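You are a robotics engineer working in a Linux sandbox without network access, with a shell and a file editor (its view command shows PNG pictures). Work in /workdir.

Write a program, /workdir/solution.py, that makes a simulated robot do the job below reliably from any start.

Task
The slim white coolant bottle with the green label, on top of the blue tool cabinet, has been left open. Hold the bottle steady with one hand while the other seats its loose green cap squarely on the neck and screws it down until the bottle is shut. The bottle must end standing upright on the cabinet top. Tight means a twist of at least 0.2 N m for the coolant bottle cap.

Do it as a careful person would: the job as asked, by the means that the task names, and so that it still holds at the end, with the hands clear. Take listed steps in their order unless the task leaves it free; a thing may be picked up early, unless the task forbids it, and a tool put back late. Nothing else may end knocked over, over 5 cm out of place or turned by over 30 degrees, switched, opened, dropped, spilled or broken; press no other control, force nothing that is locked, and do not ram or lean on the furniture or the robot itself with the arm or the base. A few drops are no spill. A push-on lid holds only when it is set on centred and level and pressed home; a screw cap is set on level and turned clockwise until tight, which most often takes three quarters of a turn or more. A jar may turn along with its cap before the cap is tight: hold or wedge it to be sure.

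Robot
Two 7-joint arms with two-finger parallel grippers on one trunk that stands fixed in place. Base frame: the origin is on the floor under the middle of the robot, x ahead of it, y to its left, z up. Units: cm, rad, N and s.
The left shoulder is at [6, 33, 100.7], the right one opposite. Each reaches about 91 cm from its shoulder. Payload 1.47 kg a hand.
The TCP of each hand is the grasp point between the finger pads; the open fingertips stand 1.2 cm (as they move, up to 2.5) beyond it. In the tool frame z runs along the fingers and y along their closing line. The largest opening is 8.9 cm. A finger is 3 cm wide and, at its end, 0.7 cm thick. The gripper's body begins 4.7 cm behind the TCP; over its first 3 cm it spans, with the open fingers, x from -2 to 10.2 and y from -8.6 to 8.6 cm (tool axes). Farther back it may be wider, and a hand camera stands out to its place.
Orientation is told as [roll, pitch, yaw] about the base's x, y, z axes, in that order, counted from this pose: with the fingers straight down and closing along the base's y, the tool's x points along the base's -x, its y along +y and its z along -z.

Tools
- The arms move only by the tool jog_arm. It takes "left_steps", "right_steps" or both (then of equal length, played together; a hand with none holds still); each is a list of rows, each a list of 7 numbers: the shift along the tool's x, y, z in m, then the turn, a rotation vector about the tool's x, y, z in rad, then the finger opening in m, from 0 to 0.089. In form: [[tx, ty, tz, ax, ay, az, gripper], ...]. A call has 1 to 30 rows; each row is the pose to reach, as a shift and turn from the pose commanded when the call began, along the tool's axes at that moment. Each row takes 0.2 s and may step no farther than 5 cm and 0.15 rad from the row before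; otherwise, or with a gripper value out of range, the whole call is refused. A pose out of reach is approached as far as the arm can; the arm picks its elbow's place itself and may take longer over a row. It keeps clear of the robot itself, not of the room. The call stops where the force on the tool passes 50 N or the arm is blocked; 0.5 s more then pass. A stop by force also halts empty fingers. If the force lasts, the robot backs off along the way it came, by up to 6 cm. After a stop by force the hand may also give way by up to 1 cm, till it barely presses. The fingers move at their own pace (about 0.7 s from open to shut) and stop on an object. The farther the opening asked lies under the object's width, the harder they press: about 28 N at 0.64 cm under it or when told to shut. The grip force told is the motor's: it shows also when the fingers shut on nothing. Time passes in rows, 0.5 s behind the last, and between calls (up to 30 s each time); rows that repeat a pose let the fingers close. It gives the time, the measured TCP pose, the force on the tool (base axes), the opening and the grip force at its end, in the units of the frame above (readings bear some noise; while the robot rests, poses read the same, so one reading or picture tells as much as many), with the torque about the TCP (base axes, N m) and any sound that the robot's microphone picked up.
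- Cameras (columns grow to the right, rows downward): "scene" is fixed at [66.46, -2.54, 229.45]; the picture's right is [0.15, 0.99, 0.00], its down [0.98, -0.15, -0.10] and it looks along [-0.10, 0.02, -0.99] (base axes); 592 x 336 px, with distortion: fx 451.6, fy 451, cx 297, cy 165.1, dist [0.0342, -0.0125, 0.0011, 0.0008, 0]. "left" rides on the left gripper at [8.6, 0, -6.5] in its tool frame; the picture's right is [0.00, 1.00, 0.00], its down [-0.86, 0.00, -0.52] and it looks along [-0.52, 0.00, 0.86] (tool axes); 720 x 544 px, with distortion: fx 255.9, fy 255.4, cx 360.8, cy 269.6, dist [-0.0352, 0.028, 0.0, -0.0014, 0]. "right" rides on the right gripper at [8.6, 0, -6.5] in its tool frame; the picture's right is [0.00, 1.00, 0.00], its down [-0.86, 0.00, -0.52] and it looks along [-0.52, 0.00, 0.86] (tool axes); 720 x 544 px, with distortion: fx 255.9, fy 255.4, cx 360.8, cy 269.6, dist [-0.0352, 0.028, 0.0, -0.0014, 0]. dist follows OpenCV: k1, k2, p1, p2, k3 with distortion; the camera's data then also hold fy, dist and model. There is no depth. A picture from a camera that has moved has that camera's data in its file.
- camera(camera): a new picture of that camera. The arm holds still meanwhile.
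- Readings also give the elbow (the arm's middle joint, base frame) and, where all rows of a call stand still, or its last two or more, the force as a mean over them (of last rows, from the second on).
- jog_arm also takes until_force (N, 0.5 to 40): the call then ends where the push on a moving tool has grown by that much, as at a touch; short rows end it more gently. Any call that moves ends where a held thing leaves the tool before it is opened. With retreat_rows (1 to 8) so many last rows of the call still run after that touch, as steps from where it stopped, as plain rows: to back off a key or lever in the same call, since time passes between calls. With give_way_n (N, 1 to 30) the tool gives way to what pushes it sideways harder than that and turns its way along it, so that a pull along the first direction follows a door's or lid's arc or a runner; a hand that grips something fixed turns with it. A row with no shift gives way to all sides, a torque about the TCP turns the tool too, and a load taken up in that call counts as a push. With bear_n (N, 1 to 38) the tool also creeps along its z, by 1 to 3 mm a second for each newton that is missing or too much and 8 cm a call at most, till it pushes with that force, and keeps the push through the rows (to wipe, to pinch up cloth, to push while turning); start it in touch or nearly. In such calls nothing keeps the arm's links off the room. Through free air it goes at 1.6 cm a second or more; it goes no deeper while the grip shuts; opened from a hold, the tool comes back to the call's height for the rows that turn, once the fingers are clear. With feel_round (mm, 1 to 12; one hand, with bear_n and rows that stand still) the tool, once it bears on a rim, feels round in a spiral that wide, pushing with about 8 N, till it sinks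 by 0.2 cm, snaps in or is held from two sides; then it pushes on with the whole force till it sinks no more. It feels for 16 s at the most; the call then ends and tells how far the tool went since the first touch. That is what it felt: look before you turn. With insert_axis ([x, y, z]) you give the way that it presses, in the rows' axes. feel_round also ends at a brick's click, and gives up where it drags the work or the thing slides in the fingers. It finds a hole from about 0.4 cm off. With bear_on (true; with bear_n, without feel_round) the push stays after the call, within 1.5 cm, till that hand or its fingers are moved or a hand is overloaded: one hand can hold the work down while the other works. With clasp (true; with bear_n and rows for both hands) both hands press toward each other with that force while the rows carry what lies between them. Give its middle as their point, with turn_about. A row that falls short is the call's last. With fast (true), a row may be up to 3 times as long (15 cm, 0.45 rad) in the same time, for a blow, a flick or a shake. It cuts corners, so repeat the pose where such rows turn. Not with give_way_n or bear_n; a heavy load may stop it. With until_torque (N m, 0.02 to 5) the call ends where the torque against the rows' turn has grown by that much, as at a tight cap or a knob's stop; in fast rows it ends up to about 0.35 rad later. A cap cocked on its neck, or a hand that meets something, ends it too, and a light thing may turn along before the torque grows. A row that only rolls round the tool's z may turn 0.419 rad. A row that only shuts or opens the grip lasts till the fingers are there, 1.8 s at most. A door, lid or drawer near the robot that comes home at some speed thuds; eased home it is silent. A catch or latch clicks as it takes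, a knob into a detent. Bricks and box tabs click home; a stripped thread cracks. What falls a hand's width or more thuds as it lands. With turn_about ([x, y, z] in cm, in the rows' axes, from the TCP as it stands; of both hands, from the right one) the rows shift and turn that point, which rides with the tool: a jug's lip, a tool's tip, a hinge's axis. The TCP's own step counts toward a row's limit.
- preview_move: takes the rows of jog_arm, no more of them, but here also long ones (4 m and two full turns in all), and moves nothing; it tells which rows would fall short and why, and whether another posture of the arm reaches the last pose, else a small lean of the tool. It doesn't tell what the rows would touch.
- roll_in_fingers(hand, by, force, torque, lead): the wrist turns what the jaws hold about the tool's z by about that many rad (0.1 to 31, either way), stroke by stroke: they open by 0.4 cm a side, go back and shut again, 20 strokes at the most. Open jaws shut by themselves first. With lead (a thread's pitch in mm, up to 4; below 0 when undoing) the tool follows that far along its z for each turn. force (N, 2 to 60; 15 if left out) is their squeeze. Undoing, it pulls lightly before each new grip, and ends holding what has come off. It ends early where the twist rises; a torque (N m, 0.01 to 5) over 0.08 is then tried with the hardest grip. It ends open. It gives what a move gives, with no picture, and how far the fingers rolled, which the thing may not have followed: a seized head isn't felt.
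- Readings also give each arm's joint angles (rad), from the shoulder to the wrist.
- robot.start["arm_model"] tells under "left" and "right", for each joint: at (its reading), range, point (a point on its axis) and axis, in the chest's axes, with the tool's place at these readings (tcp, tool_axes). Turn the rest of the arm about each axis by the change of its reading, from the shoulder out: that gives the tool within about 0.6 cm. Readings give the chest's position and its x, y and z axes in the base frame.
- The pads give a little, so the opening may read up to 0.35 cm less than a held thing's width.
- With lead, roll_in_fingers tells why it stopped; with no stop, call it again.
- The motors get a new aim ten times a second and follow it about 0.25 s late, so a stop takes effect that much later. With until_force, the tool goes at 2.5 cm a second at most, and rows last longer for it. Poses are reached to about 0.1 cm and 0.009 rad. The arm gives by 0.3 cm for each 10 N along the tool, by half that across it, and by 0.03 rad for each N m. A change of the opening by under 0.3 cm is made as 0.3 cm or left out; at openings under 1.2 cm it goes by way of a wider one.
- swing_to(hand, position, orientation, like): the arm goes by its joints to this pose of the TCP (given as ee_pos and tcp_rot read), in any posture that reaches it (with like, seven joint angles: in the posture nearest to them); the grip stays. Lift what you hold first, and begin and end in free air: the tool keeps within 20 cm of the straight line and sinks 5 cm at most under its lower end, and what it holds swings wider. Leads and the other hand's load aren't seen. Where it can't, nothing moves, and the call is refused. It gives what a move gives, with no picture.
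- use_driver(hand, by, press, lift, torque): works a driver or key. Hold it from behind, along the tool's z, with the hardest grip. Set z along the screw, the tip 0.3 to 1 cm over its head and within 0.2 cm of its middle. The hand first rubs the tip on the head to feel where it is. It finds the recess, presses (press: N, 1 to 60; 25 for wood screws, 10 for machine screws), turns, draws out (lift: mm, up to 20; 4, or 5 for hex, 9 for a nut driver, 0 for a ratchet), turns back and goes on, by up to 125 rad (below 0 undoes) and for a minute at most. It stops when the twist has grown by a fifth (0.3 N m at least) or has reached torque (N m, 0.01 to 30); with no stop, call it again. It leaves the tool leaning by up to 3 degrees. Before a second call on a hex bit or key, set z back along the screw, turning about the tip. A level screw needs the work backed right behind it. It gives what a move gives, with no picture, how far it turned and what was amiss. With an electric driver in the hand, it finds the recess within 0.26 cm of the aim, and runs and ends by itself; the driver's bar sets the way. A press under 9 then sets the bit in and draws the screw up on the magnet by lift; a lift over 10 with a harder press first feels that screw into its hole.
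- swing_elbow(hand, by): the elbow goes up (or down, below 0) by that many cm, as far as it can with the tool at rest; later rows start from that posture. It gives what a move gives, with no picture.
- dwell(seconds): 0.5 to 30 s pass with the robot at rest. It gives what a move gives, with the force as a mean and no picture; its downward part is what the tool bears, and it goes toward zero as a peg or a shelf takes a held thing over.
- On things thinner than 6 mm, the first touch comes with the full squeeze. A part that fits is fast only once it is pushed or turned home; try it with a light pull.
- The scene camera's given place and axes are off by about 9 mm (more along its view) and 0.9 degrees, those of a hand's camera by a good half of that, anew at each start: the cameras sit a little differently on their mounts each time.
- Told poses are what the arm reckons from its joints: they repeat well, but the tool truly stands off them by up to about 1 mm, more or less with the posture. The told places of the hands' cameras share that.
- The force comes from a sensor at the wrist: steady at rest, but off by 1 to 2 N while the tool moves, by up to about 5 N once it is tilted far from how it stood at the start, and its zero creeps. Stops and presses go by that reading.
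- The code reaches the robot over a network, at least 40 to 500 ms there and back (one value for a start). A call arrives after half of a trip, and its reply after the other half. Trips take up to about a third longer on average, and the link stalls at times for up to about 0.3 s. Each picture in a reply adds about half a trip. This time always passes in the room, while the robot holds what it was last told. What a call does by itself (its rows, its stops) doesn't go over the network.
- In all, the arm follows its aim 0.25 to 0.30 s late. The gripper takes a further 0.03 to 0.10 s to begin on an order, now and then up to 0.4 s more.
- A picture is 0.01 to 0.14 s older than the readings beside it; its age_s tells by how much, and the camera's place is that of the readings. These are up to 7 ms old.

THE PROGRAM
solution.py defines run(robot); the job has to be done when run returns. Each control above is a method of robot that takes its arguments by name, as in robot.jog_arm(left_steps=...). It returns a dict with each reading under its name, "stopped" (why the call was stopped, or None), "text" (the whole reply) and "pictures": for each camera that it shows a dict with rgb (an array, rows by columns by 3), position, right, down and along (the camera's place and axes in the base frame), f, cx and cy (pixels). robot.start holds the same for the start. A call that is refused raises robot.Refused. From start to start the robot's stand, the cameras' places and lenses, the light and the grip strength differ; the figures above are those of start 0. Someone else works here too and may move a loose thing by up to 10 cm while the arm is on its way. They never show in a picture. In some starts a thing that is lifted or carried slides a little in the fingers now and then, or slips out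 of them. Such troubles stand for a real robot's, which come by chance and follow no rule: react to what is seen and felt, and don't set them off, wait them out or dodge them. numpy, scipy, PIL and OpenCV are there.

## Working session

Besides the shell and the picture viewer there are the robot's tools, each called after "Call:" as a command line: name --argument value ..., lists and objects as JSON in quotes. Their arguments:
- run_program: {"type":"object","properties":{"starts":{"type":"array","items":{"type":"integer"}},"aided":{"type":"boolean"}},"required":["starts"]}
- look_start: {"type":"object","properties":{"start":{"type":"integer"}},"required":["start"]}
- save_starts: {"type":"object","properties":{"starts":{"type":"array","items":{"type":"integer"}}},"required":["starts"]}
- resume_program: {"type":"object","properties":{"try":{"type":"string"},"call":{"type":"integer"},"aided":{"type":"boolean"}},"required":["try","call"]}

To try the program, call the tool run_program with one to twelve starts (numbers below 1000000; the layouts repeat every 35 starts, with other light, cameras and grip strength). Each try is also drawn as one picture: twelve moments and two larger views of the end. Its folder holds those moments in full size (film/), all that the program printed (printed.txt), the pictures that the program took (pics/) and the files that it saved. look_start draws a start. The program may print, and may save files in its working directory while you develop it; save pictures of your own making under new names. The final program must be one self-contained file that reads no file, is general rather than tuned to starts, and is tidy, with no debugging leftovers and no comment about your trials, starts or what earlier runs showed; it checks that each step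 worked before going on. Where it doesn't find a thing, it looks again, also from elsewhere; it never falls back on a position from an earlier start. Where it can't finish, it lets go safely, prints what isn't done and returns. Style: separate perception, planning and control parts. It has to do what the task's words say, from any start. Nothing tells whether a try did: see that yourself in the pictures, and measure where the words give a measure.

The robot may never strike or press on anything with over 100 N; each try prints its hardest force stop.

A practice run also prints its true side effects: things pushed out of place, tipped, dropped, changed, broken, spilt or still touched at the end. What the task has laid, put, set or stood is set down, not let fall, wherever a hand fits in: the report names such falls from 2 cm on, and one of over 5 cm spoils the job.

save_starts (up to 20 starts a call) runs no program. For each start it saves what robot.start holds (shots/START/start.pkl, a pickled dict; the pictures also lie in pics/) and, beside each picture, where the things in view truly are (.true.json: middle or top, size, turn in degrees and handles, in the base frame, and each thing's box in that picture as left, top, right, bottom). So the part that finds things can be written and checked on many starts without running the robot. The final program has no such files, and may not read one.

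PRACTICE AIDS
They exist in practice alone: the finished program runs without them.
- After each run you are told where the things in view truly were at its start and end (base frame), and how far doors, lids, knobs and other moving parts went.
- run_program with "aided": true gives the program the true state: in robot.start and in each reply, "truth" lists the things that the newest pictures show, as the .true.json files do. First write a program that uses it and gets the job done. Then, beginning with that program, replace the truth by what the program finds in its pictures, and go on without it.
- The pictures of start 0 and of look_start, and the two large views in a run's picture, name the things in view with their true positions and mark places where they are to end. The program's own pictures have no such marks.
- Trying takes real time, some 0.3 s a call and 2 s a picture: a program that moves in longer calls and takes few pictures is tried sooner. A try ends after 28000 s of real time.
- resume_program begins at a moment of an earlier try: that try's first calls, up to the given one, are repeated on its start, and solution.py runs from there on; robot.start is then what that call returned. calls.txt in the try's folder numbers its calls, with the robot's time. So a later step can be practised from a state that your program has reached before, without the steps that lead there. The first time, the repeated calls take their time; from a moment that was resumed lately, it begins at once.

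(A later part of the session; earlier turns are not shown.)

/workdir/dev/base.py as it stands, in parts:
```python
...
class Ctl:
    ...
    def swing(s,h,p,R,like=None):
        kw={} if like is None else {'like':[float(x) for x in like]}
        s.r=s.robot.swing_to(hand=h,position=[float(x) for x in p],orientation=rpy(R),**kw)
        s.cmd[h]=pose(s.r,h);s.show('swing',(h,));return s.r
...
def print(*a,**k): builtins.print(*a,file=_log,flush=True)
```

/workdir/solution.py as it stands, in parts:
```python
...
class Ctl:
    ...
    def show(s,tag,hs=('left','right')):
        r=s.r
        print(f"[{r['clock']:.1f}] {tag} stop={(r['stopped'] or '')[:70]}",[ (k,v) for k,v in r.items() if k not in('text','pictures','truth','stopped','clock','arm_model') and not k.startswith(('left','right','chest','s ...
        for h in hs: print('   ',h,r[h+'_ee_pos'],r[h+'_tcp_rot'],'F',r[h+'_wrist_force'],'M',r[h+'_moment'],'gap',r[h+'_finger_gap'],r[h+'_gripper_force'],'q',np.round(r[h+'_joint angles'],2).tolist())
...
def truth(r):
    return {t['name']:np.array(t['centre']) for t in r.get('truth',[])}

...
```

View /workdir/dev/m.png

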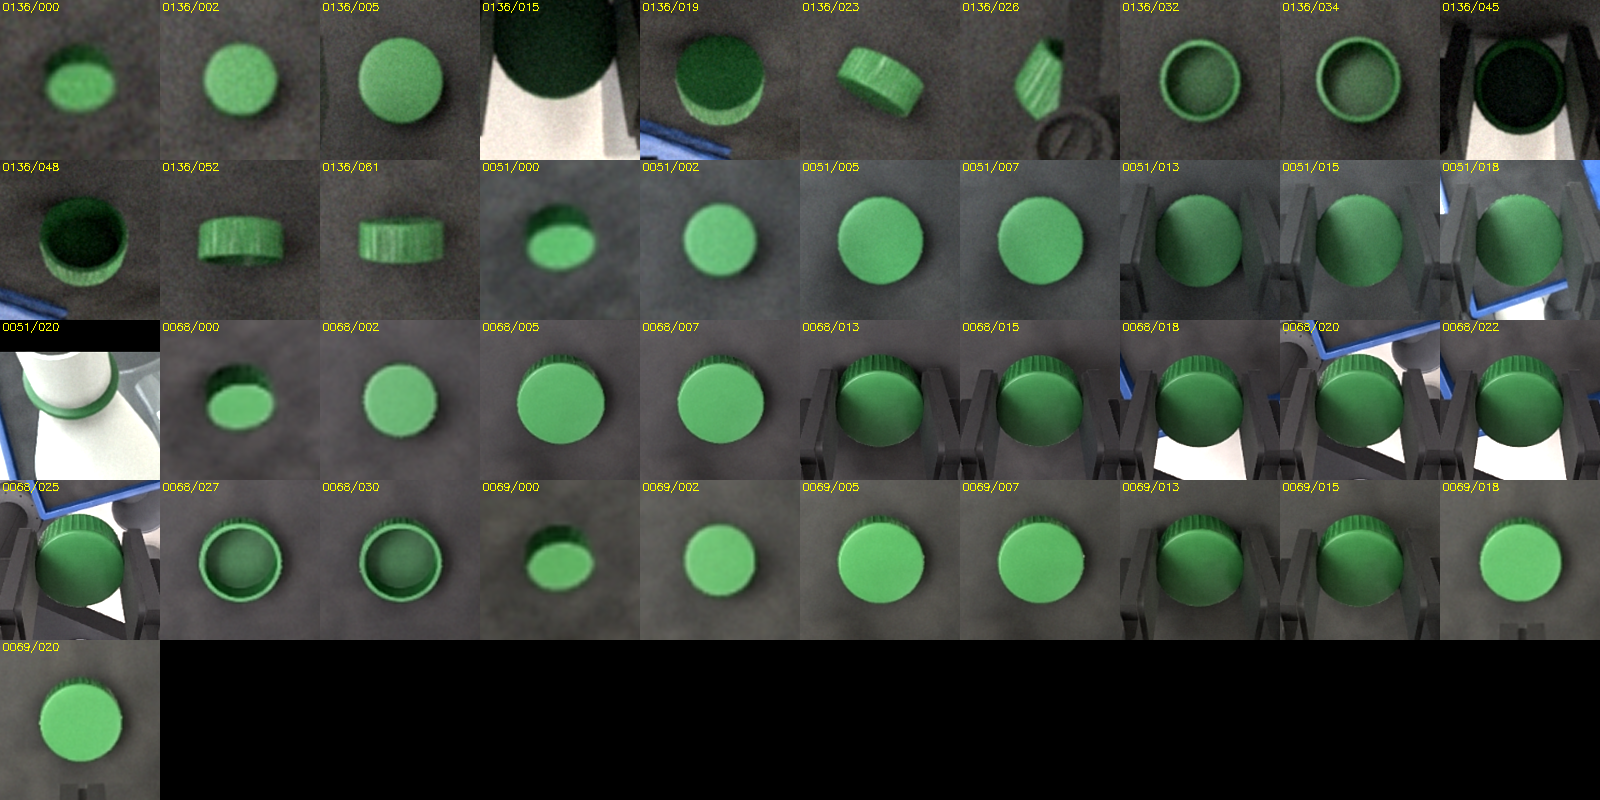

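```bash
cd /workdir; cat > dev/necks.py <<'E'
import sys,glob,json,cv2,numpy as np
from PIL import Image
B={0:(70.9,4.1),2:(74.4,7.6),1:(78.0,11.2)}
out=[]
for f in sys.argv[1:]:
    j=json.load(open(f[:-4]+'.json'));s=int(f.split('/')[1].split('start')[-1]);b=np.r_[B[s%3],114.7]
    A=np.array([j['right'],j['down'],j['along']]);p=A@(b-j['position'])
    x=j['cx']+j['f']*p[0]/p[2];y=j['cy']+j['f']*p[1]/p[2];s=4.5*j['f']/p[2]
    im=np.array(Image.open(f).convert('RGB')).astype(np.float32)
    if not(0<x<im.shape[1] and 0<y<im.shape[0] and p[2]>0):continue
    M=np.array([[s/100,0,x-s],[0,s/100,y-s]])
    t=cv2.warpAffine(im,M,(200,200),flags=cv2.INTER_CUBIC|cv2.WARP_INVERSE_MAP)
    t=np.clip(t,0,255).astype(np.uint8)
    cv2.putText(t,f.split('/')[1][:3]+f.split('/')[1][9:]+'/'+f.split('/')[-1][:5],(2,10),0,.35,(255,0,0))
    out.append(t)
C=8
while len(out)%C: out.append(out[0]*0)
Image.fromarray(np.vstack([np.hstack(out[i:i+C]) for i in range(0,len(out),C)])).save('dev/m.png')
E
python3 dev/necks.py runs/00[56]_start*/pics/002_right.png runs/007_start6/pics/0{02,27,30}_right.png runs/006_start{6,7,10}/pics/000_scene.png runs/005_start{2,3,4}/pics/0[23]*_right.png
```

```text
(no output)
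```

View /workdir/dev/m.png

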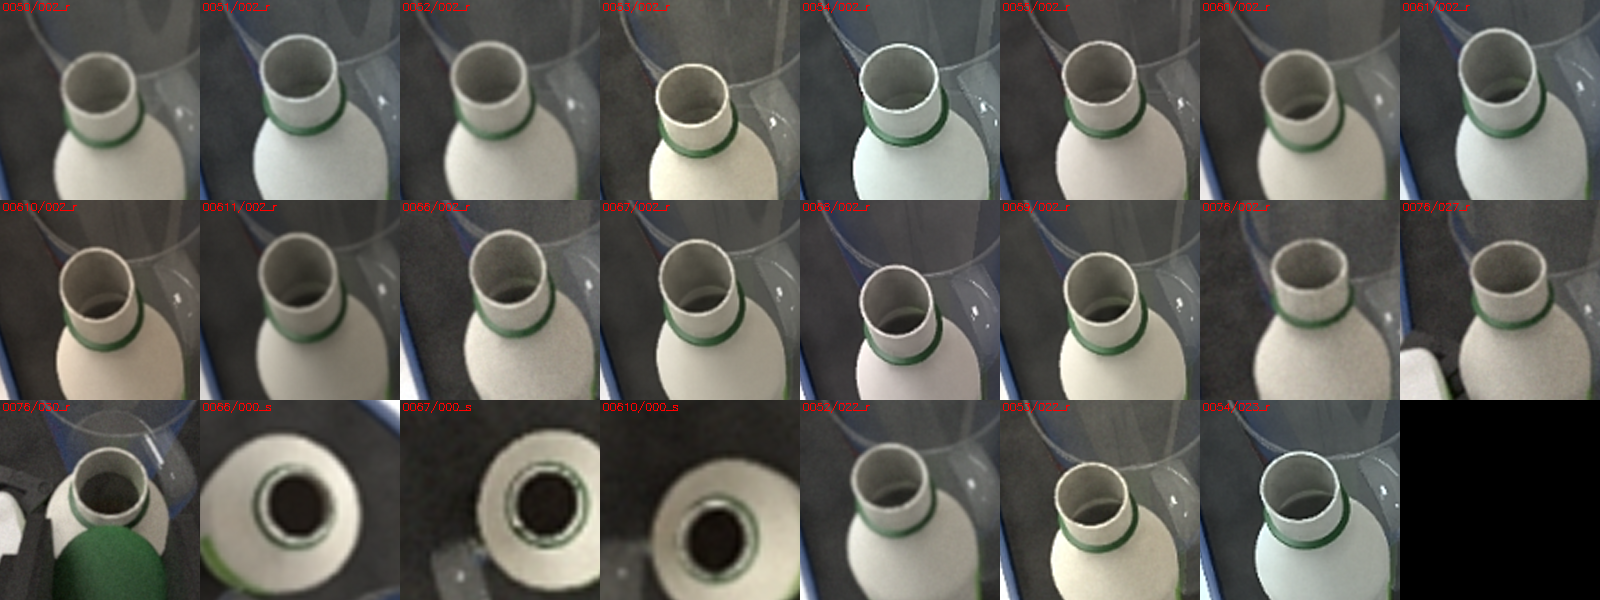

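```bash
mkdir -p /workdir/src; cd /workdir; cat > src/p0_head.py <<'E'
"""Seat the loose green cap on the open coolant bottle and screw it tight.

The left hand holds the bottle; the right hand, leaning outward, handles the cap.
Lengths are in cm, angles in rad, forces in N and twists in N m, in the base frame.
"""
from dataclasses import dataclass, replace

import cv2
import numpy as np
from scipy.optimize import least_squares
from scipy.spatial.transform import Rotation

# The things.
CAP_RADIUS, CAP_HEIGHT, CAP_ROUNDING = 1.9, 1.6, 0.1
BOTTLE_RADIUS, BOTTLE_HEIGHT = 3.6, 19.8
RIM_RADIUS = 1.53
RING_RADIUS, RING_BELOW_RIM = 1.85, 2.2
SEAT_DEPTH, THREAD_PITCH = 0.9, 0.4

# The robot.
FULL_OPENING = 8.9
PAD_HALF_WIDTH, PAD_TIP = 1.47, 2.3
TCP_TO_WRIST, WRIST_OFFSET, WRIST_REACH = 24.7, 7.6, 63.0

UP = np.array([0.0, 0.0, 1.0])
DEG = np.pi / 180


class Trouble(Exception):
    """A step did not work."""


def unit(vector):
    return vector / np.linalg.norm(vector, axis=-1, keepdims=True)


def level(angle):
    """The level unit vector(s) at this azimuth."""
    return np.stack([np.cos(angle), np.sin(angle), np.zeros_like(angle)], axis=-1)


def azimuth(vector):
    return float(np.arctan2(vector[1], vector[0]))


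def flat(vector):
    return vector * np.array([1.0, 1.0, 0.0])


def apart(a, b):
    """The level distance between points."""
    return np.linalg.norm(flat(a - b), axis=-1)


def wrapped(angle):
    return (angle + np.pi) % (2 * np.pi) - np.pi


def turning(rotation_vector):
    return Rotation.from_rotvec(rotation_vector).as_matrix()


def across(direction):
    """Two unit vectors square to a direction and to each other."""
    first = unit(np.cross(direction, np.eye(3)[np.argmin(np.abs(direction))]))
    return first, np.cross(direction, first)


def spokes(direction, count):
    """Unit vectors spread evenly round a direction."""
    first, second = across(direction)
    angles = np.arange(count)[:, None] * 2 * np.pi / count
    return np.cos(angles) * first + np.sin(angles) * second
E
cat > src/p1_perception.py <<'E'


# --------------------------------------------------------------------------------------
# Perception
# --------------------------------------------------------------------------------------

class View:
    """A picture with its camera; mount corrects the camera's place and axes."""

    def __init__(self, picture, mount=np.zeros(6)):
        told = np.column_stack([picture["right"], picture["down"], picture["along"]])
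        told = Rotation.from_matrix(told).as_matrix()
        self.origin = np.asarray(picture["position"], float) + told @ mount[:3]
        self.axes = told @ turning(mount[3:])
        self.focal = np.array([picture["f"], picture.get("fy", picture["f"])], float)
        self.middle = np.array([picture["cx"], picture["cy"]], float)
        self.lens = np.asarray(picture.get("dist", np.zeros(5)), float)
        self.rgb = self._balanced(np.asarray(picture["rgb"], np.float32)[..., :3])
        self.light = self.rgb.mean(axis=2)
        self.green = self.rgb[..., 1] - (self.rgb[..., 0] + self.rgb[..., 2]) / 2

    @staticmethod
    def _balanced(rgb):
        """Takes the colour cast out, by the bright, pale parts of the picture."""
        pixels = rgb[::4, ::4].reshape(-1, 3)
        top = pixels.max(axis=1)
        pale = pixels[(top > 90) & (top < 250) & (pixels.min(axis=1) > 0.7 * top)]
        if len(pale) < 100:
            return rgb
        cast = np.median(pale, axis=0)
        return rgb * (cast.mean() / cast)

    def _distorted(self, xy):
        k1, k2, p1, p2, k3 = self.lens
        x, y = xy[..., 0], xy[..., 1]
        r2 = np.minimum(x * x + y * y, 4.0)
        gain = 1 + r2 * (k1 + r2 * (k2 + r2 * k3))
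        return np.stack([x * gain + 2 * p1 * x * y + p2 * (r2 + 2 * x * x),
                         y * gain + 2 * p2 * x * y + p1 * (r2 + 2 * y * y)], axis=-1)

    def project(self, points):
        local = (points - self.origin) @ self.axes
        xy = np.clip(local[..., :2] / np.maximum(local[..., 2:], 1e-3), -10, 10)
        return self._distorted(xy) * self.focal + self.middle

    def rays(self, pixels):
        seen = (np.asarray(pixels, float) - self.middle) / self.focal
        xy = seen.copy()
        for _ in range(12):
            xy += seen - self._distorted(xy)
        return unit(np.concatenate([xy, np.ones_like(xy[..., :1])], axis=-1) @ self.axes.T)

    def pixel_size(self, point):
        return np.linalg.norm(point - self.origin) / self.focal[0]

    @staticmethod
    def read(image, pixels):
        """An image's values at a two-dimensional array of pixels."""
        return cv2.remap(image, pixels.astype(np.float32), None, cv2.INTER_LINEAR)

    def sample(self, image, points):
        return self.read(image, self.project(points))


def level_grid(centre, half_width, step):
    """Points of a level square round centre; rows run along y, columns along x."""
    ticks = np.arange(-round(half_width / step), round(half_width / step) + 1) * step
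    x, y = np.meshgrid(ticks, ticks)
    return centre + np.stack([x, y, np.zeros_like(x)], axis=-1)


@dataclass(frozen=True)
class Cap:
    """The cap's middle, and the direction that its closed side faces."""
    centre: np.ndarray
    axis: np.ndarray

    def extent(self, directions):
        """How far the cap stands out from its middle along unit vectors."""
        along = np.abs(directions @ self.axis)
        return ((CAP_RADIUS - CAP_ROUNDING) * np.sqrt(np.maximum(1 - along ** 2, 0))
                + (CAP_HEIGHT / 2 - CAP_ROUNDING) * along + CAP_ROUNDING)

    @property
    def bottom(self):
        return self.centre[2] - self.extent(UP)

    @property
    def upright(self):
        return self.axis[2] > 0.9


class Outline:
    """The planes through a camera that touch a green patch of its picture."""

    def __init__(self, view, patch):
        self.view = view
        rows, columns = np.nonzero(patch)
        middle = np.array([columns.mean(), rows.mean()])
        self.sight = view.rays(middle)
        edge = view.rays(self._edge(view.green, patch, middle))
        sides = spokes(self.sight, 48)
        widths = ((edge / (edge @ self.sight)[:, None]) @ sides.T).max(axis=0)
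        self.normals = unit(sides - widths[:, None] * self.sight)
        self.guess = view.origin + self.sight * CAP_RADIUS / np.median(widths)

    @staticmethod
    def _edge(green, patch, middle):
        """Pixels round the patch where the green has fallen by half."""
        ways = level(np.arange(96) * 2 * np.pi / 96)[:, None, :2]
        span = np.arange(0, 2.0 * np.sqrt(patch.sum()), 0.5)
        inside = View.read(patch.astype(np.float32), middle + ways * span[:, None]) > 0.5
        rough = np.where(inside, span, 0).max(axis=1)
        steps = np.arange(-3.0, 3.01, 0.25)
        radii = rough[:, None] + steps
        values = View.read(cv2.GaussianBlur(green, (0, 0), 0.6), middle + ways * radii[..., None])
        half = (values[:, :4].mean(axis=1) + values[:, -3:].mean(axis=1)) / 2
        fine = radii[:, 0] + 0.25 * ((values > half[:, None]).sum(axis=1) - 0.5)
        fine = np.median([np.roll(fine, shift) for shift in range(-2, 3)], axis=0)
        return middle + ways[:, 0] * fine[:, None]

    def errors(self, cap):
        """By how many pixels a cap would stand out past each plane."""
        over = self.normals @ (cap.centre - self.view.origin) + cap.extent(self.normals)
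        return over / self.view.pixel_size(cap.centre)

    def misfit(self, cap):
        """The typical error in cm."""
        return np.percentile(np.abs(self.errors(cap)), 75) * self.view.pixel_size(cap.centre)


def green_outlines(view):
    """Outlines of the compact patches of the cap's green; the label is yellower."""
    red, green, blue = cv2.split(cv2.GaussianBlur(view.rgb, (0, 0), 1.0))
    mask = (green - np.maximum(red, blue) > 4 + 0.13 * green) & (red - blue < 0.3 * (green - blue))
    mask = cv2.morphologyEx(mask.astype(np.uint8), cv2.MORPH_OPEN, np.ones((3, 3), np.uint8))
    outlines = []
    for contour in cv2.findContours(mask, cv2.RETR_EXTERNAL, cv2.CHAIN_APPROX_SIMPLE)[0]:
        area, hull = cv2.contourArea(contour), cv2.convexHull(contour)
        sides = cv2.minAreaRect(contour)[1]
        if area > 30 and area > 0.7 * cv2.contourArea(hull) and min(sides) > 0.25 * max(sides):
            patch = cv2.drawContours(np.zeros_like(mask), [contour], 0, 1, cv2.FILLED)
            outlines.append(Outline(view, patch))
    return outlines


def fit_cap(outlines, start, tilt_freedom=0.0, rest=None):
    """The cap that fills the outlines; rest is the height of what it is expected to lie on."""
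    first, second = across(start.axis)

    def cap_of(x):
        return Cap(x[:3], unit(start.axis + tilt_freedom * (x[3] * first + x[4] * second)))

    def errors(x):
        cap = cap_of(x)
        sag = [] if rest is None else [(cap.bottom - rest) / 0.3]
        return np.concatenate([outline.errors(cap) for outline in outlines] + [x[3:], sag])

    return cap_of(least_squares(errors, np.r_[start.centre, 0, 0], loss="cauchy", f_scale=0.7).x)


def fit_lying_cap(outlines, table):
    """The cap as it lies: flat or on its edge. Which side is closed is left open."""
    def badness(cap):
        return sum(outline.misfit(cap) for outline in outlines) + 0.02 * abs(cap.bottom - table)

    nearest = min(outlines, key=lambda outline: outline.view.pixel_size(outline.guess))
    seed = nearest.view.origin + nearest.sight * (table + 1.4 - nearest.view.origin[2]) / nearest.sight[2]
    edgewise = min((fit_cap(outlines, Cap(seed, axis), rest=table)
                    for axis in level(np.arange(0, 180, 30) * DEG)), key=badness)
    tilted = fit_cap(outlines, edgewise, 0.3, table)
    if abs(tilted.axis[2]) < 0.3:
        tilted = fit_cap(outlines, Cap(tilted.centre, unit(flat(tilted.axis))), rest=table)
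    lying = fit_cap(outlines, Cap(seed, UP), rest=table)
    return lying if badness(lying) < badness(tilted) + 0.03 * len(outlines) else tilted


def face_evenness(view, cap):
    """The inside's brightness over the border's, on the face that the view shows."""
    toward = unit(view.origin - cap.centre)
    normal = cap.axis * np.sign(cap.axis @ toward)
    ways = spokes(normal, 36)
    ways = ways[ways @ toward < 0.15]
    face = cap.centre + normal * CAP_HEIGHT / 2
    shade = cv2.GaussianBlur(view.rgb[..., 1], (0, 0), 0.7)

    def band(fractions):
        return view.sample(shade, face + ways[:, None] * CAP_RADIUS * fractions[:, None])

    inside = band(np.linspace(0.4, 0.76, 7)).min(axis=1)
    border = band(np.linspace(0.84, 0.94, 3)).max(axis=1)
    return float(np.median(inside / np.maximum(border, 1)))


def with_closed_side(view, cap):
    """The cap with its axis out of the closed side: the hollow one is dark inside its border."""
    toward = np.sign(cap.axis @ (view.origin - cap.centre))
    return Cap(cap.centre, cap.axis * toward * (1 if face_evenness(view, cap) > 0.8 else -1))


def fit_mount(sightings):
    """A hand camera's mounting error, from (view, place) pairs of one thing at rest.

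    Returns the error, the thing's place and the worst disagreement that is left.
    """
    equations = [np.c_[np.zeros((6, 3)), np.diag([1 / 0.4] * 3 + [1 / 0.007] * 3)]]
    targets, blocks = [np.zeros(6)], []
    for view, place in sightings:
        arm = place - view.origin
        distance, sight = np.linalg.norm(arm), unit(arm)
        block = np.c_[np.eye(3), -view.axes, -np.cross(view.axes.T, arm).T]
        weight = np.vstack([np.array(across(sight)) / (0.04 + 0.001 * distance),
                            sight / (0.0007 * distance ** 2)])
        equations.append(weight @ block)
        targets.append(weight @ place)
        blocks.append((block, place, np.array(across(sight))))
    x = np.linalg.lstsq(np.vstack(equations), np.concatenate(targets), rcond=None)[0]
    worst = max(np.linalg.norm(sideways @ (block @ x - place)) for block, place, sideways in blocks)
    return x[3:], x[:3], worst


def find_neck(view, near, half_width):
    """The middle of the bottle's rim, at the height of near: a bright circle over a green ring."""
    step = 0.1
    gap = max(0.3, 2.5 * view.pixel_size(near))
    margin = int((RIM_RADIUS + gap) / step) + 2
    grid = level_grid(near, half_width + margin * step, step)
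    light = np.log(view.sample(cv2.GaussianBlur(view.light, (0, 0), 0.5), grid) + 20)
    size = len(grid) - 2 * margin

    def shifted(offset):
        column, row = margin + np.rint(offset[:2] / step).astype(int)
        return light[row:row + size, column:column + size]

    ways = spokes(UP, 24)
    score = sum(np.clip(shifted(way * RIM_RADIUS) - shifted(way * (RIM_RADIUS - gap)), -0.3, 0.2)
                + np.clip(shifted(way * RIM_RADIUS) - shifted(way * (RIM_RADIUS + gap)), -0.15, 0.1)
                for way in ways) / len(ways)
    for _ in range(5):
        row, column = np.unravel_index(np.argmax(score), score.shape)
        if score[row, column] < 0.1:
            break
        rim = fit_rim(view, grid[row + margin, column + margin])
        if rim is not None and ring_contrast(view, rim) > 4:
            return rim
        cv2.circle(score, (int(column), int(row)), 10, 0, cv2.FILLED)
    return None


def fit_rim(view, centre):
    """Centres a circle on the bright crest of the rim."""
    ways = spokes(UP, 48)
    offsets = np.linspace(-0.4, 0.4, 41)
    spread = max(0.14, 1.5 * view.pixel_size(centre))
    light = cv2.GaussianBlur(view.light, (0, 0), 0.6)
    for _ in range(3):
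        def profile(shift):
            return view.sample(light, centre + ways[:, None] * (RIM_RADIUS + offsets + shift)[:, None])

        crest = 2 * profile(0) - profile(-spread) - profile(spread)
        clear = crest.max(axis=1) > 6
        if clear.sum() < 0.6 * len(ways):
            return None
        found = offsets[crest.argmax(axis=1)][clear]
        model = np.c_[ways[clear, :2], np.ones(clear.sum())]
        fit = least_squares(lambda x: model @ x - found, np.zeros(3), loss="cauchy", f_scale=0.04)
        centre = centre + np.r_[fit.x[:2], 0]
    return centre if abs(fit.x[2]) < 0.2 and np.median(np.abs(fit.fun)) < 0.08 else None


def ring_contrast(view, rim):
    """How much greener than the bottle the ring under a rim is, on the camera's side."""
    ways = level(azimuth(view.origin - rim) + np.linspace(-1.3, 1.3, 15))
    radii = RING_RADIUS + np.linspace(-0.6, 0.6, 13)
    green = view.sample(view.green, rim - UP * RING_BELOW_RIM + ways[:, None] * radii[:, None])
    return float(np.percentile(green.max(axis=1) - np.median(green, axis=1), 60))
E
cat > dev/load.py <<'E'
import json,numpy as np,sys
from PIL import Image
exec(open('/workdir/src/p0_head.py').read()+open('/workdir/src/p1_perception.py').read())
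B={0:(70.9,4.1),2:(74.4,7.6),1:(78.0,11.2)}
def load(f):
    j=json.load(open(f[:-4]+'.json'));j['rgb']=np.array(Image.open(f).convert('RGB'));return j
def startno(f):
    d=f.split('/')[1];return int(d.split('start')[-1])
def tb(f): return np.r_[B[startno(f)%35%3],115.8]
def tc(f): return tb(f)+[-10.8,-10.5,-19.0]
np.set_printoptions(precision=2,suppress=True,linewidth=200)
E
cat > dev/t1.py <<'E'
exec(open('dev/load.py').read())
import glob,time
for s in range(0,35):
    line=f'{s:2d} '
    for cam in ['scene','left','right']:
        f=glob.glob(f'shots/{s}/pics/*{cam}.png')[0];v=View(load(f))
        t=json.load(open(glob.glob(f'shots/{s}/pics/*scene.true.json')[0]))['things'];c=np.array([x['centre'] for x in t if x['name'].endswith('cap')][0])
        os=green_outlines(v);line+=f'| {cam[0]} {len(os)} '
        for o in os:
            cap=fit_cap([o],Cap(o.guess,UP));line+=f'{np.round(cap.centre-c,1)} {o.misfit(cap):.2f} '
    print(line)
E
python3 dev/t1.py
```

```text
 0 | s 1 [ 0.3 -1.6  1.4] 0.03 | l 1 [ 1.3 -0.6  0.2] 0.05 | r 1 [ 0.8  0.  -0.8] 0.05 Traceback (most recent call last):
  File "/workdir/dev/t1.py", line 7, in <module>
    t=json.load(open(glob.glob(f'shots/{s}/pics/*scene.true.json')[0]))['things'];c=np.array([x['centre'] for x in t if x['name'].endswith('cap')][0])
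                                                                                             ~~~~~~~~~~~~~~~~~~~~~~~~~~~~~~~~~~~~~~~~~~~~~~~~~~~~~^^^
IndexError: list index out of range
```

```bash
cd /workdir; cat > dev/t1.py <<'E'
exec(open('dev/load.py').read())
import glob,time
for s in range(0,35):
    line=f'{s:2d} '
    t=json.load(open(glob.glob(f'shots/{s}/pics/*scene.true.json')[0]))['things'];b=np.array([x['centre'] for x in t if x['name']=='coolant bottle'][0]);c=b+[-10.8,-10.5,-9.1];line+=f'{b[0]} '
    for cam in ['scene','left','right']:
        f=glob.glob(f'shots/{s}/pics/*{cam}.png')[0];v=View(load(f))
        os=green_outlines(v);line+=f'| {cam[0]}{len(os)} '
        for o in os:
            cap=fit_cap([o],Cap(o.guess,UP));line+=f'{np.round(cap.centre-c,1)} {o.misfit(cap):.2f} '
    print(line)
E
python3 dev/t1.py
```

```text
 0 70.9 | s1 [ 0.3 -1.6  1.4] 0.03 | l1 [ 1.3 -0.6  0.2] 0.05 | r1 [ 0.8  0.  -0.8] 0.05 
 1 78.0 | s1 [-1.5  0.  -0.4] 0.02 | l1 [-0.5 -0.2 -0.1] 0.10 | r1 [ 0.2  0.8 -0.6] 0.06 
 2 74.4 | s1 [ 1.8 -1.8 -1.2] 0.02 | l1 [-1.   0.3  0.5] 0.06 | r1 [ 0.8  0.4 -1.3] 0.08 
 3 70.9 | s1 [-0.7  2.3  0. ] 0.03 | l1 [ 0.3 -0.6 -0. ] 0.05 | r1 [ 0.5 -0.8 -0.7] 0.06 
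 4 78.0 | s1 [ 0.8 -1.8 -0.5] 0.03 | l1 [ 12.6  -4.8 -13.1] 0.36 | r1 [0.4 0.3 0. ] 0.02 
 5 74.4 | s1 [-1.9  0.6 -3.4] 0.03 | l1 [ 1.8 -0.4 -1.1] 0.08 | r1 [ 0.5  0.4 -1.4] 0.05 
 6 70.9 | s1 [-0.1 -0.3 -0.5] 0.03 | l1 [-0.  -0.1 -1.2] 0.05 | r1 [ 0.   0.2 -0.5] 0.05 
 7 78.0 | s1 [-1.3  2.2 -0.9] 0.03 | l1 [ 0.3 -0.4 -0.1] 0.04 | r1 [ 0.6  0.  -1. ] 0.07 
 8 74.4 | s1 [ 0.8 -1.   0.7] 0.03 | l1 [ 3.7 -2.7 -4.1] 0.21 | r1 [ 1.7  0.3 -1.2] 0.06 
 9 70.9 | s1 [-0.4 -1.5 -3. ] 0.04 | l1 [ 0.9 -1.  -0.6] 0.12 | r1 [ 1.1  0.  -0.8] 0.04 
10 78.0 | s1 [0.5 2.4 1.1] 0.03 | l1 [-0.5 -0.1  0.5] 0.06 | r1 [ 0.5  0.3 -1.7] 0.04 
11 74.4 | s1 [ 0.8 -0.3  1.6] 0.07 | l1 [ 6.7 -3.7 -6.6] 0.29 | r1 [ 0.8  0.9 -0.6] 0.08 
12 70.9 | s1 [-2.1  2.  -0.1] 0.03 | l1 [-0.5 -0.3  1.1] 0.08 | r1 [ 1.6  0.1 -1. ] 0.06 
13 78.0 | s1 [ 0.3 -0.4 -2.3] 0.05 | l1 [ 0.3 -0.7 -0.2] 0.08 | r1 [ 0.2 -0.4  0.5] 0.05 
14 74.4 | s1 [ 0.2 -2.2 -1.4] 0.02 | l1 [ 2.5 -1.1 -1.4] 0.07 | r1 [ 0.1 -0.8 -1. ] 0.05 
15 70.9 | s1 [ 0.1 -1.4 -1. ] 0.05 | l1 [ 0.7 -1.1 -2.2] 0.08 | r1 [ 1.1 -0.5 -1.2] 0.04 
16 78.0 | s1 [-1.9  0.7  1. ] 0.04 | l1 [-0.2  0.4  0.9] 0.03 | r1 [ 1.5 -0.1 -0.6] 0.03 
17 74.4 | s1 [-0.3  0.6  1.3] 0.03 | l1 [0.6 0.3 0.5] 0.06 | r1 [ 1.7 -0.  -1.5] 0.06 
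18 70.9 | s1 [ 0.4  1.2 -1.2] 0.03 | l1 [ 0.4 -1.  -1. ] 0.05 | r1 [-0.2  0.2  0.2] 0.06 
19 78.0 | s1 [-1.6  0.2 -2. ] 0.04 | l1 [ 1.9 -0.6 -1.7] 0.06 | r1 [ 0.2  0.6 -1.2] 0.06 
20 74.4 | s1 [-0.6  1.3  0.8] 0.04 | l1 [ 1.3 -0.5 -0.7] 0.04 | r1 [ 1.1 -0.6 -0.5] 0.03 
21 70.9 | s1 [-2.5 -0.2 -3.5] 0.03 | l1 [ 0.9 -0.5 -0.5] 0.05 | r1 [ 0.5 -0.5  0.2] 0.05 
22 78.0 | s1 [ 0.7 -1.1  1.5] 0.05 | l1 [0.3 0.5 0.9] 0.07 | r1 [ 1.1 -0.7 -0.1] 0.06 
23 74.4 | s1 [-0.3 -1.3  0.2] 0.03 | l1 [ 0.2  0.  -0.4] 0.06 | r1 [-0.4  0.  -0.2] 0.07 
24 78.0 | s1 [ 0.7 -2.1 -3.2] 0.04 | l1 [ 0.8 -0.3 -0.7] 0.04 | r1 [ 0.2  0.3 -1.5] 0.07 
25 74.4 | s1 [ 0.5  0.8 -0.2] 0.03 | l1 [ 0.3 -1.2 -0.1] 0.05 | r1 [ 0.8  0.2 -1.5] 0.05 
26 78.0 | s1 [-0.8 -1.7 -1.9] 0.03 | l1 [ 1.1  0.2 -0.2] 0.03 | r1 [ 0.4 -0.5 -0.6] 0.03 
27 74.4 | s1 [-1.1  2.4  0.4] 0.03 | l1 [ 0.3 -0.8 -0.5] 0.04 | r1 [ 0.3  0.9 -0.3] 0.06 
28 78.0 | s1 [-0.9 -3.2  0.1] 0.02 | l1 [-0.2  0.3 -0.4] 0.05 | r1 [1.4 1.  0.4] 0.06 
29 74.4 | s1 [-0.1 -0.8 -2.9] 0.05 | l1 [-0.  -1.  -0.3] 0.06 | r1 [ 2.3  0.4 -0.9] 0.05 
30 78.0 | s1 [ 0.4 -3.  -0.6] 0.03 | l1 [ 0.1 -0.2 -0.3] 0.04 | r1 [-0.  -0.2 -0.7] 0.06 
31 74.4 | s1 [ 0.4 -1.6  1.1] 0.04 | l1 [ 0.8 -1.   0.4] 0.05 | r1 [ 0.7 -0.3  0.3] 0.03 
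32 74.4 | s1 [0.2 0.1 1.5] 0.03 | l1 [-0.2 -0.   0.4] 0.06 | r1 [ 1.7 -0.4 -1. ] 0.06 
33 74.4 | s1 [ 0.9 -0.9 -1.1] 0.03 | l1 [ 29.8 -15.9 -28.8] 0.46 | r1 [ 1.2  0.2 -1.1] 0.06 
34 74.4 | s1 [-0.5 -0.3 -3.9] 0.05 | l1 [ 0.1  0.2 -0.2] 0.05 | r1 [-0.5 -0.9  0.6] 0.07 
```

```bash
cd /workdir; cat > dev/t2.py <<'E'
exec(open('dev/load.py').read())
import glob,time
for d in sorted(glob.glob('runs/00[4567]_start*')):
    fs=sorted(glob.glob(d+'/pics/*right.png'))[:4]
    S=[];line=d[5:]+' '
    for f in fs[1:]:
        v=View(load(f));os=green_outlines(v)
        caps=[(fit_cap([o],Cap(o.guess,UP)),o) for o in os];cap,o=min(caps,key=lambda c:np.linalg.norm(c[0].centre-tc(f)))
        S.append((v,cap.centre));line+=f'{len(os)}{cap.centre-tc(f)} {o.misfit(cap):.2f} e{face_evenness(v,cap):.2f} '
    m,c,w=fit_mount(S);v=View(load(fs[1]),m);t=time.time()
    rim=find_neck(v,np.r_[tb(f)[:2]+[3,-4],c[2]+19.0],22)
    print(line,'|',c-tc(f),f'{w:.2f}', None if rim is None else (rim-tb(f),round(ring_contrast(v,rim))),f'{time.time()-t:.1f}')
E
python3 dev/t2.py
cat > dev/t3.py <<'E'
exec(open('dev/load.py').read())
import glob,time
for f in sys.argv[1:]:
    v=View(load(f));line=f[5:]
    for o in green_outlines(v):
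        t=time.time();cap=fit_lying_cap([o],96.0)
        line+=f' | {cap.centre} {cap.axis} mis {o.misfit(cap):.2f} bot {cap.bottom-96:.1f} e {face_evenness(v,cap):.2f} cos {cap.axis@unit(v.origin-cap.centre):.2f} {time.time()-t:.1f}s'
    print(line)
E
python3 dev/t3.py runs/013_start6/pics/*right.png runs/006_start8/pics/0{27,30}_right.png
```

```text
004_start0 1[0.22 0.07 0.79] 0.02 e1.06 1[ 0.08  0.17 -0.02] 0.01 e1.00 1[ 0.3   0.05 -0.21] 0.02 e0.98  | [ 0.11 -0.06 -0.09] 0.02 (array([-0.05, -0.23, -0.09]), 15) 0.1
005_start0 1[0.22 0.07 0.79] 0.02 e1.06 1[ 0.28  0.17 -0.15] 0.01 e0.99 1[ 0.29  0.17 -0.12] 0.01 e0.99  | [ 0.29  0.2  -0.12] 0.01 (array([ 0.12,  0.07, -0.12]), 15) 0.0
005_start1 1[ 0.36 -0.18  1.1 ] 0.02 e1.02 1[ 0.37 -0.12  0.74] 0.01 e0.98 1[ 0.37 -0.12  0.76] 0.01 e0.99  | [ 0.37 -0.1   0.75] 0.01 (array([ 0.22, -0.08,  0.75]), 19) 0.0
005_start2 1[0.37 0.46 0.84] 0.01 e1.05 2[0.37 0.39 0.12] 0.01 e0.99 2[0.37 0.39 0.13] 0.01 e0.99  | [0.35 0.35 0.15] 0.02 (array([0.09, 0.36, 0.15]), 16) 0.0
005_start3 2[-0.37  0.43 -0.29] 0.02 e1.01 1[-0.3   0.41 -0.5 ] 0.02 e0.98 1[-0.3  0.4 -0.5] 0.02 e0.99  | [-0.27  0.39 -0.5 ] 0.01 (array([-0.15,  0.2 , -0.5 ]), 21) 0.0
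005_start4 1[-0.15 -0.48  0.77] 0.02 e1.00 2[-0.34 -0.67  0.75] 0.02 e0.99 1[-0.35 -0.67  0.76] 0.02 e0.99  | [-0.44 -0.75  0.81] 0.05 (array([-0.44, -0.64,  0.81]), 24) 0.0
005_start5 1[ 0.76  0.24 -0.06] 0.03 e1.02 1[ 0.61  0.18 -0.15] 0.01 e1.00 1[ 0.6   0.18 -0.16] 0.01 e1.00  | [ 0.53  0.15 -0.12] 0.03 (array([ 0.45,  0.15, -0.12]), 19) 0.0
006_start0 1[0.26 0.07 0.7 ] 0.02 e1.06 1[ 0.13  0.09 -0.28] 0.02 e0.99 1[ 0.13  0.09 -0.28] 0.02 e0.99  | [ 0.06  0.1  -0.15] 0.02 (array([ 0.  ,  0.02, -0.15]), 17) 0.0
006_start1 2[ 0.49 -0.07  1.15] 0.02 e1.03 1[0.6  0.05 0.36] 0.01 e0.98 1[0.61 0.05 0.39] 0.02 e0.98  | [0.57 0.06 0.21] 0.02 (array([0.57, 0.21, 0.21]), 20) 0.0
006_start10 1[0.27 0.24 0.25] 0.01 e1.02 1[ 0.05  0.07 -0.43] 0.01 e0.99 1[ 0.06  0.08 -0.44] 0.01 e0.99  | [ 0.01  0.02 -0.13] 0.03 (array([ 0.05,  0.03, -0.13]), 16) 0.0
006_start11 1[ 0.38 -0.14  1.58] 0.02 e1.06 1[0.31 0.01 0.55] 0.01 e1.00 1[0.31 0.01 0.53] 0.02 e1.00  | [0.22 0.05 0.55] 0.03 (array([ 0.15, -0.02,  0.55]), 13) 0.0
006_start6 1[0.88 0.04 1.  ] 0.02 e1.04 1[ 0.55 -0.12 -0.07] 0.02 e0.98 1[ 0.55 -0.12 -0.05] 0.02 e0.97  | [ 0.46 -0.15  0.37] 0.04 (array([ 0.55, -0.29,  0.37]), 17) 0.0
006_start7 1[0.35 0.14 0.48] 0.01 e1.02 1[0.19 0.05 0.02] 0.01 e0.99 1[0.2  0.06 0.02] 0.01 e0.99  | [0.16 0.04 0.22] 0.02 (array([0.17, 0.01, 0.22]), 19) 0.0
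006_start8 2[-0.29  0.08 -0.62] 0.01 e1.01 1[-0.4  -0.07 -0.49] 0.01 e0.99 1[-0.39 -0.07 -0.48] 0.01 e1.00  | [-0.39 -0.11 -0.31] 0.02 (array([-0.41, -0.2 , -0.31]), 17) 0.0
006_start9 1[ 0.13 -0.05  0.08] 0.02 e1.02 1[ 0.19 -0.2  -0.33] 0.01 e0.99 1[ 0.21 -0.19 -0.31] 0.01 e0.99  | [ 0.22 -0.27 -0.3 ] 0.03 (array([ 0.18, -0.2 , -0.3 ]), 22) 0.0
007_start6 1[0.88 0.16 0.15] 0.04 e1.02 1[ 0.54 -0.06  0.18] 0.03 e0.96 1[ 0.52 -0.09  0.09] 0.01 e1.00  | [ 0.37 -0.19  0.1 ] 0.08 (array([ 0.49, -0.37,  0.1 ]), 16) 0.0
013_start6/pics/000_right.png | [59.69 -6.31 96.68] [0. 0. 1.] mis 0.06 bot -0.1 e 1.11 cos 0.69 0.0s
013_start6/pics/002_right.png | [60.99 -6.23 96.89] [0. 0. 1.] mis 0.04 bot 0.1 e 1.02 cos 0.98 0.0s
013_start6/pics/005_right.png | [60.67 -6.45 96.97] [0. 0. 1.] mis 0.03 bot 0.2 e 0.97 cos 0.99 0.0s
013_start6/pics/015_right.png | [131.38   1.37  81.88] [-0.44  0.69 -0.57] mis 0.17 bot -16.1 e 0.97 cos 0.25 0.1s | [61.25 -6.32 97.99] [0.53 0.84 0.  ] mis 0.12 bot 0.1 e 0.90 cos -0.54 0.1s
013_start6/pics/019_right.png | [60.1  -7.09 97.72] [ 1.   -0.02  0.  ] mis 0.01 bot -0.2 e 1.00 cos -0.88 0.0s
013_start6/pics/023_right.png | [60.69 -7.52 97.96] [ 1.   -0.03  0.  ] mis 0.02 bot 0.1 e 1.00 cos -0.23 0.0s
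013_start6/pics/026_right.png | [57.02 -6.09 84.42] [-0.39  0.92 -0.  ] mis 0.17 bot -13.5 e 1.03 cos -0.11 0.1s
013_start6/pics/032_right.png | [57.97 -6.87 97.37] [0. 0. 1.] mis 0.01 bot 0.6 e 0.54 cos 1.00 0.0s
013_start6/pics/034_right.png | [57.81 -6.94 97.12] [0. 0. 1.] mis 0.02 bot 0.3 e 0.37 cos 0.99 0.0s
013_start6/pics/045_right.png | [60.84 -6.16 97.92] [ 0.99 -0.12  0.  ] mis 0.03 bot 0.0 e 0.19 cos -0.99 0.1s
013_start6/pics/048_right.png | [59.97 -5.88 97.77] [1.   0.03 0.  ] mis 0.01 bot -0.1 e 0.41 cos -0.88 0.0s
013_start6/pics/052_right.png | [60.46 -6.47 97.88] [ 1. -0.  0.] mis 0.02 bot -0.0 e 1.01 cos -0.20 0.0s
013_start6/pics/055_right.png
013_start6/pics/061_right.png | [58.14 -6.39 97.82] [ 1. -0.  0.] mis 0.03 bot -0.1 e 0.97 cos 0.08 0.0s
006_start8/pics/027_right.png | [61.48 -3.54 96.48] [0. 0. 1.] mis 0.02 bot -0.3 e 0.41 cos 0.96 0.0s
006_start8/pics/030_right.png | [61.47 -3.53 96.47] [0. 0. 1.] mis 0.02 bot -0.3 e 0.41 cos 0.96 0.0s
```

```bash
cd /workdir; python3 - <<'E'
p='src/p1_perception.py';s=open(p).read()
s=s.replace("""            patch = cv2.drawContours(np.zeros_like(mask), [contour], 0, 1, cv2.FILLED)
            outlines.append(Outline(view, patch))
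""","""            patch = cv2.drawContours(np.zeros_like(mask), [contour], 0, 1, cv2.FILLED)
            if mask[patch > 0].mean() > 0.6:
                outlines.append(Outline(view, patch))
""")
s=s.replace('''def fit_mount(sightings):''','''def find_flat_cap(view):
    """A cap lying flat anywhere in the view, placed by its apparent size."""
    fits = [(outline, fit_cap([outline], Cap(outline.guess, UP))) for outline in green_outlines(view)]
    fits = [(outline.misfit(cap), cap) for outline, cap in fits
            if outline.misfit(cap) < 0.12 and abs(cap.centre[2] - SHOULDER_HEIGHT) < 45]
    return min(fits, key=lambda fit: fit[0])[1] if fits else None


def find_lying_cap(view, table, tolerance=0.1):
    """The cap on the cabinet top, or on something low that lies there."""
    fits = [(outline, fit_lying_cap([outline], table)) for outline in green_outlines(view)]
    fits = [(outline.misfit(cap), cap) for outline, cap in fits
            if outline.misfit(cap) < tolerance and abs(cap.bottom - table) < 6]
    return with_closed_side(view, min(fits, key=lambda fit: fit[0])[1]) if fits else None


def find_cap_near(view, expected, within, tilt_freedom=0.0):
    """The cap, where it is expected to be, in about the expected attitude."""
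    for outline in green_outlines(view):
        cap = fit_cap([outline], Cap(outline.guess, expected.axis), tilt_freedom)
        if outline.misfit(cap) < 0.1 and np.linalg.norm(cap.centre - expected.centre) < within:
            return cap
    return None


def fit_mount(sightings):''')
s+='''

class Chart:
    """The cabinet top round a cap: where the mat is bare, and where low and tall things are."""
    STEP, HALF_WIDTH = 0.5, 40.0

    def __init__(self, view, cap, table, own_hand):
        self.points = level_grid(flat(cap.centre) + UP * table, self.HALF_WIDTH, self.STEP)
        pixels = view.project(self.points)
        rgb = view.read(cv2.GaussianBlur(view.rgb, (0, 0), 1.0), pixels)
        seen = view.read(self._unhidden(view, own_hand), pixels) > 0.99
        light, top = rgb.mean(axis=2), rgb.max(axis=2)
        coloured = top - rgb.min(axis=2) > 8 + 0.3 * top
        from_cap = apart(self.points, cap.centre)
        the_cap = (from_cap < 5) & self._grown(rgb[..., 1] > 1.15 * rgb[..., ::2].max(axis=2) + 3)
        shade = np.percentile(light[seen & ~coloured & (from_cap < 14)], 35)
        bare = the_cap | (seen & ~coloured & (light < 1.6 * shade + 10))
        bare = cv2.morphologyEx(bare.astype(np.uint8), cv2.MORPH_OPEN, np.ones((3, 3), np.uint8))
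        labels = cv2.connectedComponents(bare, connectivity=4)[1]
        mat = labels == np.argmax(np.bincount(labels[(from_cap < 14) & (bare > 0)], minlength=2)[1:]) + 1
        hull = cv2.convexHull(np.argwhere(mat)[:, ::-1].astype(np.int32))
        cabinet = cv2.fillConvexPoly(np.zeros_like(bare), hull, 1) > 0
        tall = (cabinet & seen & ~coloured & ~mat).astype(np.uint8)
        tall = cv2.morphologyEx(tall, cv2.MORPH_OPEN, np.ones((5, 5), np.uint8))
        self.to_anything = self._distances(mat)
        self.to_tall = self._distances(tall == 0)

    @staticmethod
    def _unhidden(view, balls):
        image = np.ones(view.light.shape, np.float32)
        for *centre, radius in balls:
            depth = (centre - view.origin) @ view.axes[:, 2]
            if depth > 1.5 * radius:
                middle = np.rint(view.project(np.array(centre))).astype(int)
                cv2.circle(image, middle.tolist(), int(1.15 * radius * view.focal[0] / depth), 0, -1)
        image[int(0.9 * len(image)):] = 0
        return image

    @staticmethod
    def _grown(mask):
        return cv2.dilate(mask.astype(np.uint8), np.ones((3, 3), np.uint8)) > 0

    def _distances(self, free):
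        return np.minimum(cv2.distanceTransform(free.astype(np.uint8), cv2.DIST_L2, 5), 99) * self.STEP

    def look_up(self, distances, points):
        cells = np.rint((points[..., :2] - self.points[0, 0, :2]) / self.STEP).astype(int)
        cells = np.clip(cells, 0, len(distances) - 1)
        return distances[cells[..., 1], cells[..., 0]]
'''
open(p,'w').write(s)
p='src/p0_head.py';s=open(p).read()
s=s.replace("FULL_OPENING = 8.9\n","SHOULDER_HEIGHT = 100.7\nRIGHT_SHOULDER = np.array([6.0, -33.0, SHOULDER_HEIGHT])\nFULL_OPENING = 8.9\n")
open(p,'w').write(s)
E
cat > src/p2_planning.py <<'E'


# --------------------------------------------------------------------------------------
# Planning
# --------------------------------------------------------------------------------------

WORK_LEAN = 60 * DEG        # the neck is out of reach for a hand that points straight down
HALF_STROKE = 22 * DEG
CAP_OPENING = 5.2
TIP_GAP = 0.35              # between the fingertips and what the gripped cap lies on
HOVER = 6.0
OVER_RIM = 0.8
LOW_THINGS, TALL_THINGS = 2.2, 16.0
PAD_CORNERS = np.array([[x * PAD_HALF_WIDTH, y * (CAP_OPENING / 2 + 0.5), PAD_TIP]
                        for x in (-1, 1) for y in (-1, 1)])


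@dataclass(frozen=True)
class Pose:
    """The fingers lean from straight down toward heading; at roll 0 the camera is on top."""
    point: np.ndarray
    heading: float
    lean: float
    roll: float = 0.0

    @property
    def axes(self):
        out, sin, cos = level(self.heading), np.sin(self.lean), np.cos(self.lean)
        x, z = out * cos + UP * sin, out * sin - UP * cos
        return np.column_stack([x, np.cross(z, x), z]) @ turning(UP * self.roll)

    def nearest(self, point, axes):
        """The pose at this place and with these axes whose angles are nearest to its own."""
        heading = self.heading + wrapped(azimuth(axes[:, 2]) - self.heading)
        unrolled = Pose(point, heading, float(np.arccos(np.clip(-axes[2, 2], -1, 1))))
        roll = azimuth(unrolled.axes.T @ axes[:, 0])
        return replace(unrolled, roll=self.roll + wrapped(roll - self.roll))

    def shifted(self, by):
        return replace(self, point=self.point + by)

    def at_height(self, height):
        return replace(self, point=flat(self.point) + UP * height)

    def backed(self, distance):
        return self.shifted(-distance * level(self.heading))

    def swung(self, pivot, heading):
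        """Turned to this heading about an upright line through pivot."""
        point = pivot + turning(UP * (heading - self.heading)) @ (self.point - pivot)
        return replace(self, point=point, heading=heading)

    def toward(self, goal, step, turn_step):
        """Evenly spaced poses up to goal."""
        mine, theirs = (np.r_[p.point, p.heading, p.lean, p.roll] for p in (self, goal))
        change = theirs - mine
        turn = np.hypot(abs(change[3]) + abs(change[5]), change[4])
        count = max(1, int(np.ceil(max(np.linalg.norm(change[:3]) / step, turn / turn_step))))
        return [Pose(x[:3], *x[3:]) for x in np.linspace(mine, theirs, count + 1)[1:]]

    def holding(self, cap):
        """The cap in the tool's frame."""
        return Cap(self.axes.T @ (cap.centre - self.point), self.axes.T @ cap.axis)

    def carrying(self, held):
        """The cap in the base frame, from the cap in the tool's frame."""
        return Cap(self.point + self.axes @ held.centre, self.axes @ held.axis)

    def with_cap_at(self, held, place):
        """Shifted so that the held cap's lowest part is at the height of place, over it."""
        cap = self.carrying(held)
        return self.shifted(flat(place - cap.centre) + UP * (place[2] - cap.bottom))

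    @property
    def tip_height(self):
        return self.point[2] + (PAD_CORNERS @ self.axes[2]).min()

    @property
    def rising(self):
        """The way up in the plane between the pads, per cm of height."""
        closing = self.axes[:, 1]
        way = UP - closing * closing[2]
        return way / way[2]


def outward(point):
    """The heading from the right shoulder to a point."""
    return azimuth(point - RIGHT_SHOULDER)


def spare_reach(pose):
    """How much farther the right arm could stretch."""
    along = pose.axes[:, 2]
    arm = pose.point - TCP_TO_WRIST * along - RIGHT_SHOULDER
    return WRIST_REACH - np.hypot(arm @ along, np.linalg.norm(np.cross(arm, along)) - WRIST_OFFSET)


def wrist_turn(pose):
    """Roughly the angle of the right arm's last joint."""
    return pose.roll - (pose.heading - outward(pose.point)) * np.cos(pose.lean)


def hand_balls(pose, opening):
    """Balls (x, y, z, radius) that cover a hand; the first eight are its pads."""
    half = opening / 2
    tip = PAD_TIP - 0.28 * max(0.0, opening - CAP_OPENING)
    pairs = [(-0.9, half + 0.35, tip - 0.6, 0.7), (0.9, half + 0.35, tip - 0.6, 0.7),
             (-0.7, half + 0.5, tip - 2.2, 1.0), (0.7, half + 0.5, tip - 2.2, 1.0),
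             (0.0, half + 1.0, tip - 4.2, 1.6), (0.0, half + 1.8, -3.8, 1.8),
             (0.0, half + 1.8, -6.2, 2.2), (0.0, 2.5, -9.5, 3.8)]
    balls = [(x, side * y, z, radius) for x, y, z, radius in pairs for side in (-1, 1)]
    balls += [(0, 0, -14, 4.4), (0, 0, -20, 4.8), (0, 0, -25, 6.0), (8.6, 0, -7.5, 2.6), (6, 0, -11.5, 2.4)]
    balls = np.array(balls, float)
    return np.c_[pose.point + balls[:, :3] @ pose.axes.T, balls[:, 3]]


@dataclass(frozen=True)
class Room:
    """What the right hand has to keep clear of."""
    table: float
    chart: Chart = None
    neck: np.ndarray = None
    left_hand: np.ndarray = None

    def clearance(self, pose, opening=CAP_OPENING):
        """The least gap to anything but the mat under the pads; below 0 also if out of reach."""
        balls = hand_balls(pose, opening)
        centres, radii = balls[:, :3], balls[:, 3]
        heights = centres[:, 2] - self.table
        gaps = [(heights - radii)[8:] + 1.0, [3 * spare_reach(pose) + 1.0]]
        solids = []
        if self.chart is not None:
            solids += [(self.chart.look_up(self.chart.to_anything, centres), LOW_THINGS, 0.5),
                       (self.chart.look_up(self.chart.to_tall, centres), TALL_THINGS, 0.0)]
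        if self.neck is not None:
            solids += [(np.maximum(apart(centres, self.neck) - radius, 0), height, 0.0) for radius, height
                       in ((BOTTLE_RADIUS, 0.72 * BOTTLE_HEIGHT), (CAP_RADIUS + 0.4, BOTTLE_HEIGHT))]
        gaps += [np.hypot(distance, np.maximum(heights - height, 0)) - radii + give
                 for distance, height, give in solids]
        if self.left_hand is not None:
            between = np.linalg.norm(centres[:, None] - self.left_hand[:, :3], axis=2)
            gaps.append((between - self.left_hand[:, 3]).min(axis=1) - radii - 1.0)
        return min(np.min(gap) for gap in gaps)

    def clearance_along(self, poses):
        steps = [step for a, b in zip(poses, poses[1:]) for step in a.toward(b, 2.5, 0.25)]
        return min(self.clearance(step) for step in steps)

    def route(self, start, goal):
        """Poses that lead to goal, straight or over the top, and their clearance."""
        enough = min(2.0, self.clearance(start) - 0.2, self.clearance(goal) - 0.2)
        ways = [[goal]]
        for height in self.table + np.array([9.0, 13.0, 19.0, 26.0]):
            high_start, high_goal = (p.at_height(max(height, p.point[2])) for p in (start, goal))
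            ways += [[high_start, goal], [high_goal, goal], [high_start, high_goal, goal]]
        tried = []
        for way in ways:
            tried.append((way, self.clearance_along([start] + way)))
            if tried[-1][1] >= enough:
                break
        return max(tried, key=lambda entry: entry[1])


def lookout(target, table, back, height, lean, turn=0.0):
    """A pose above everything from which the right camera sees target."""
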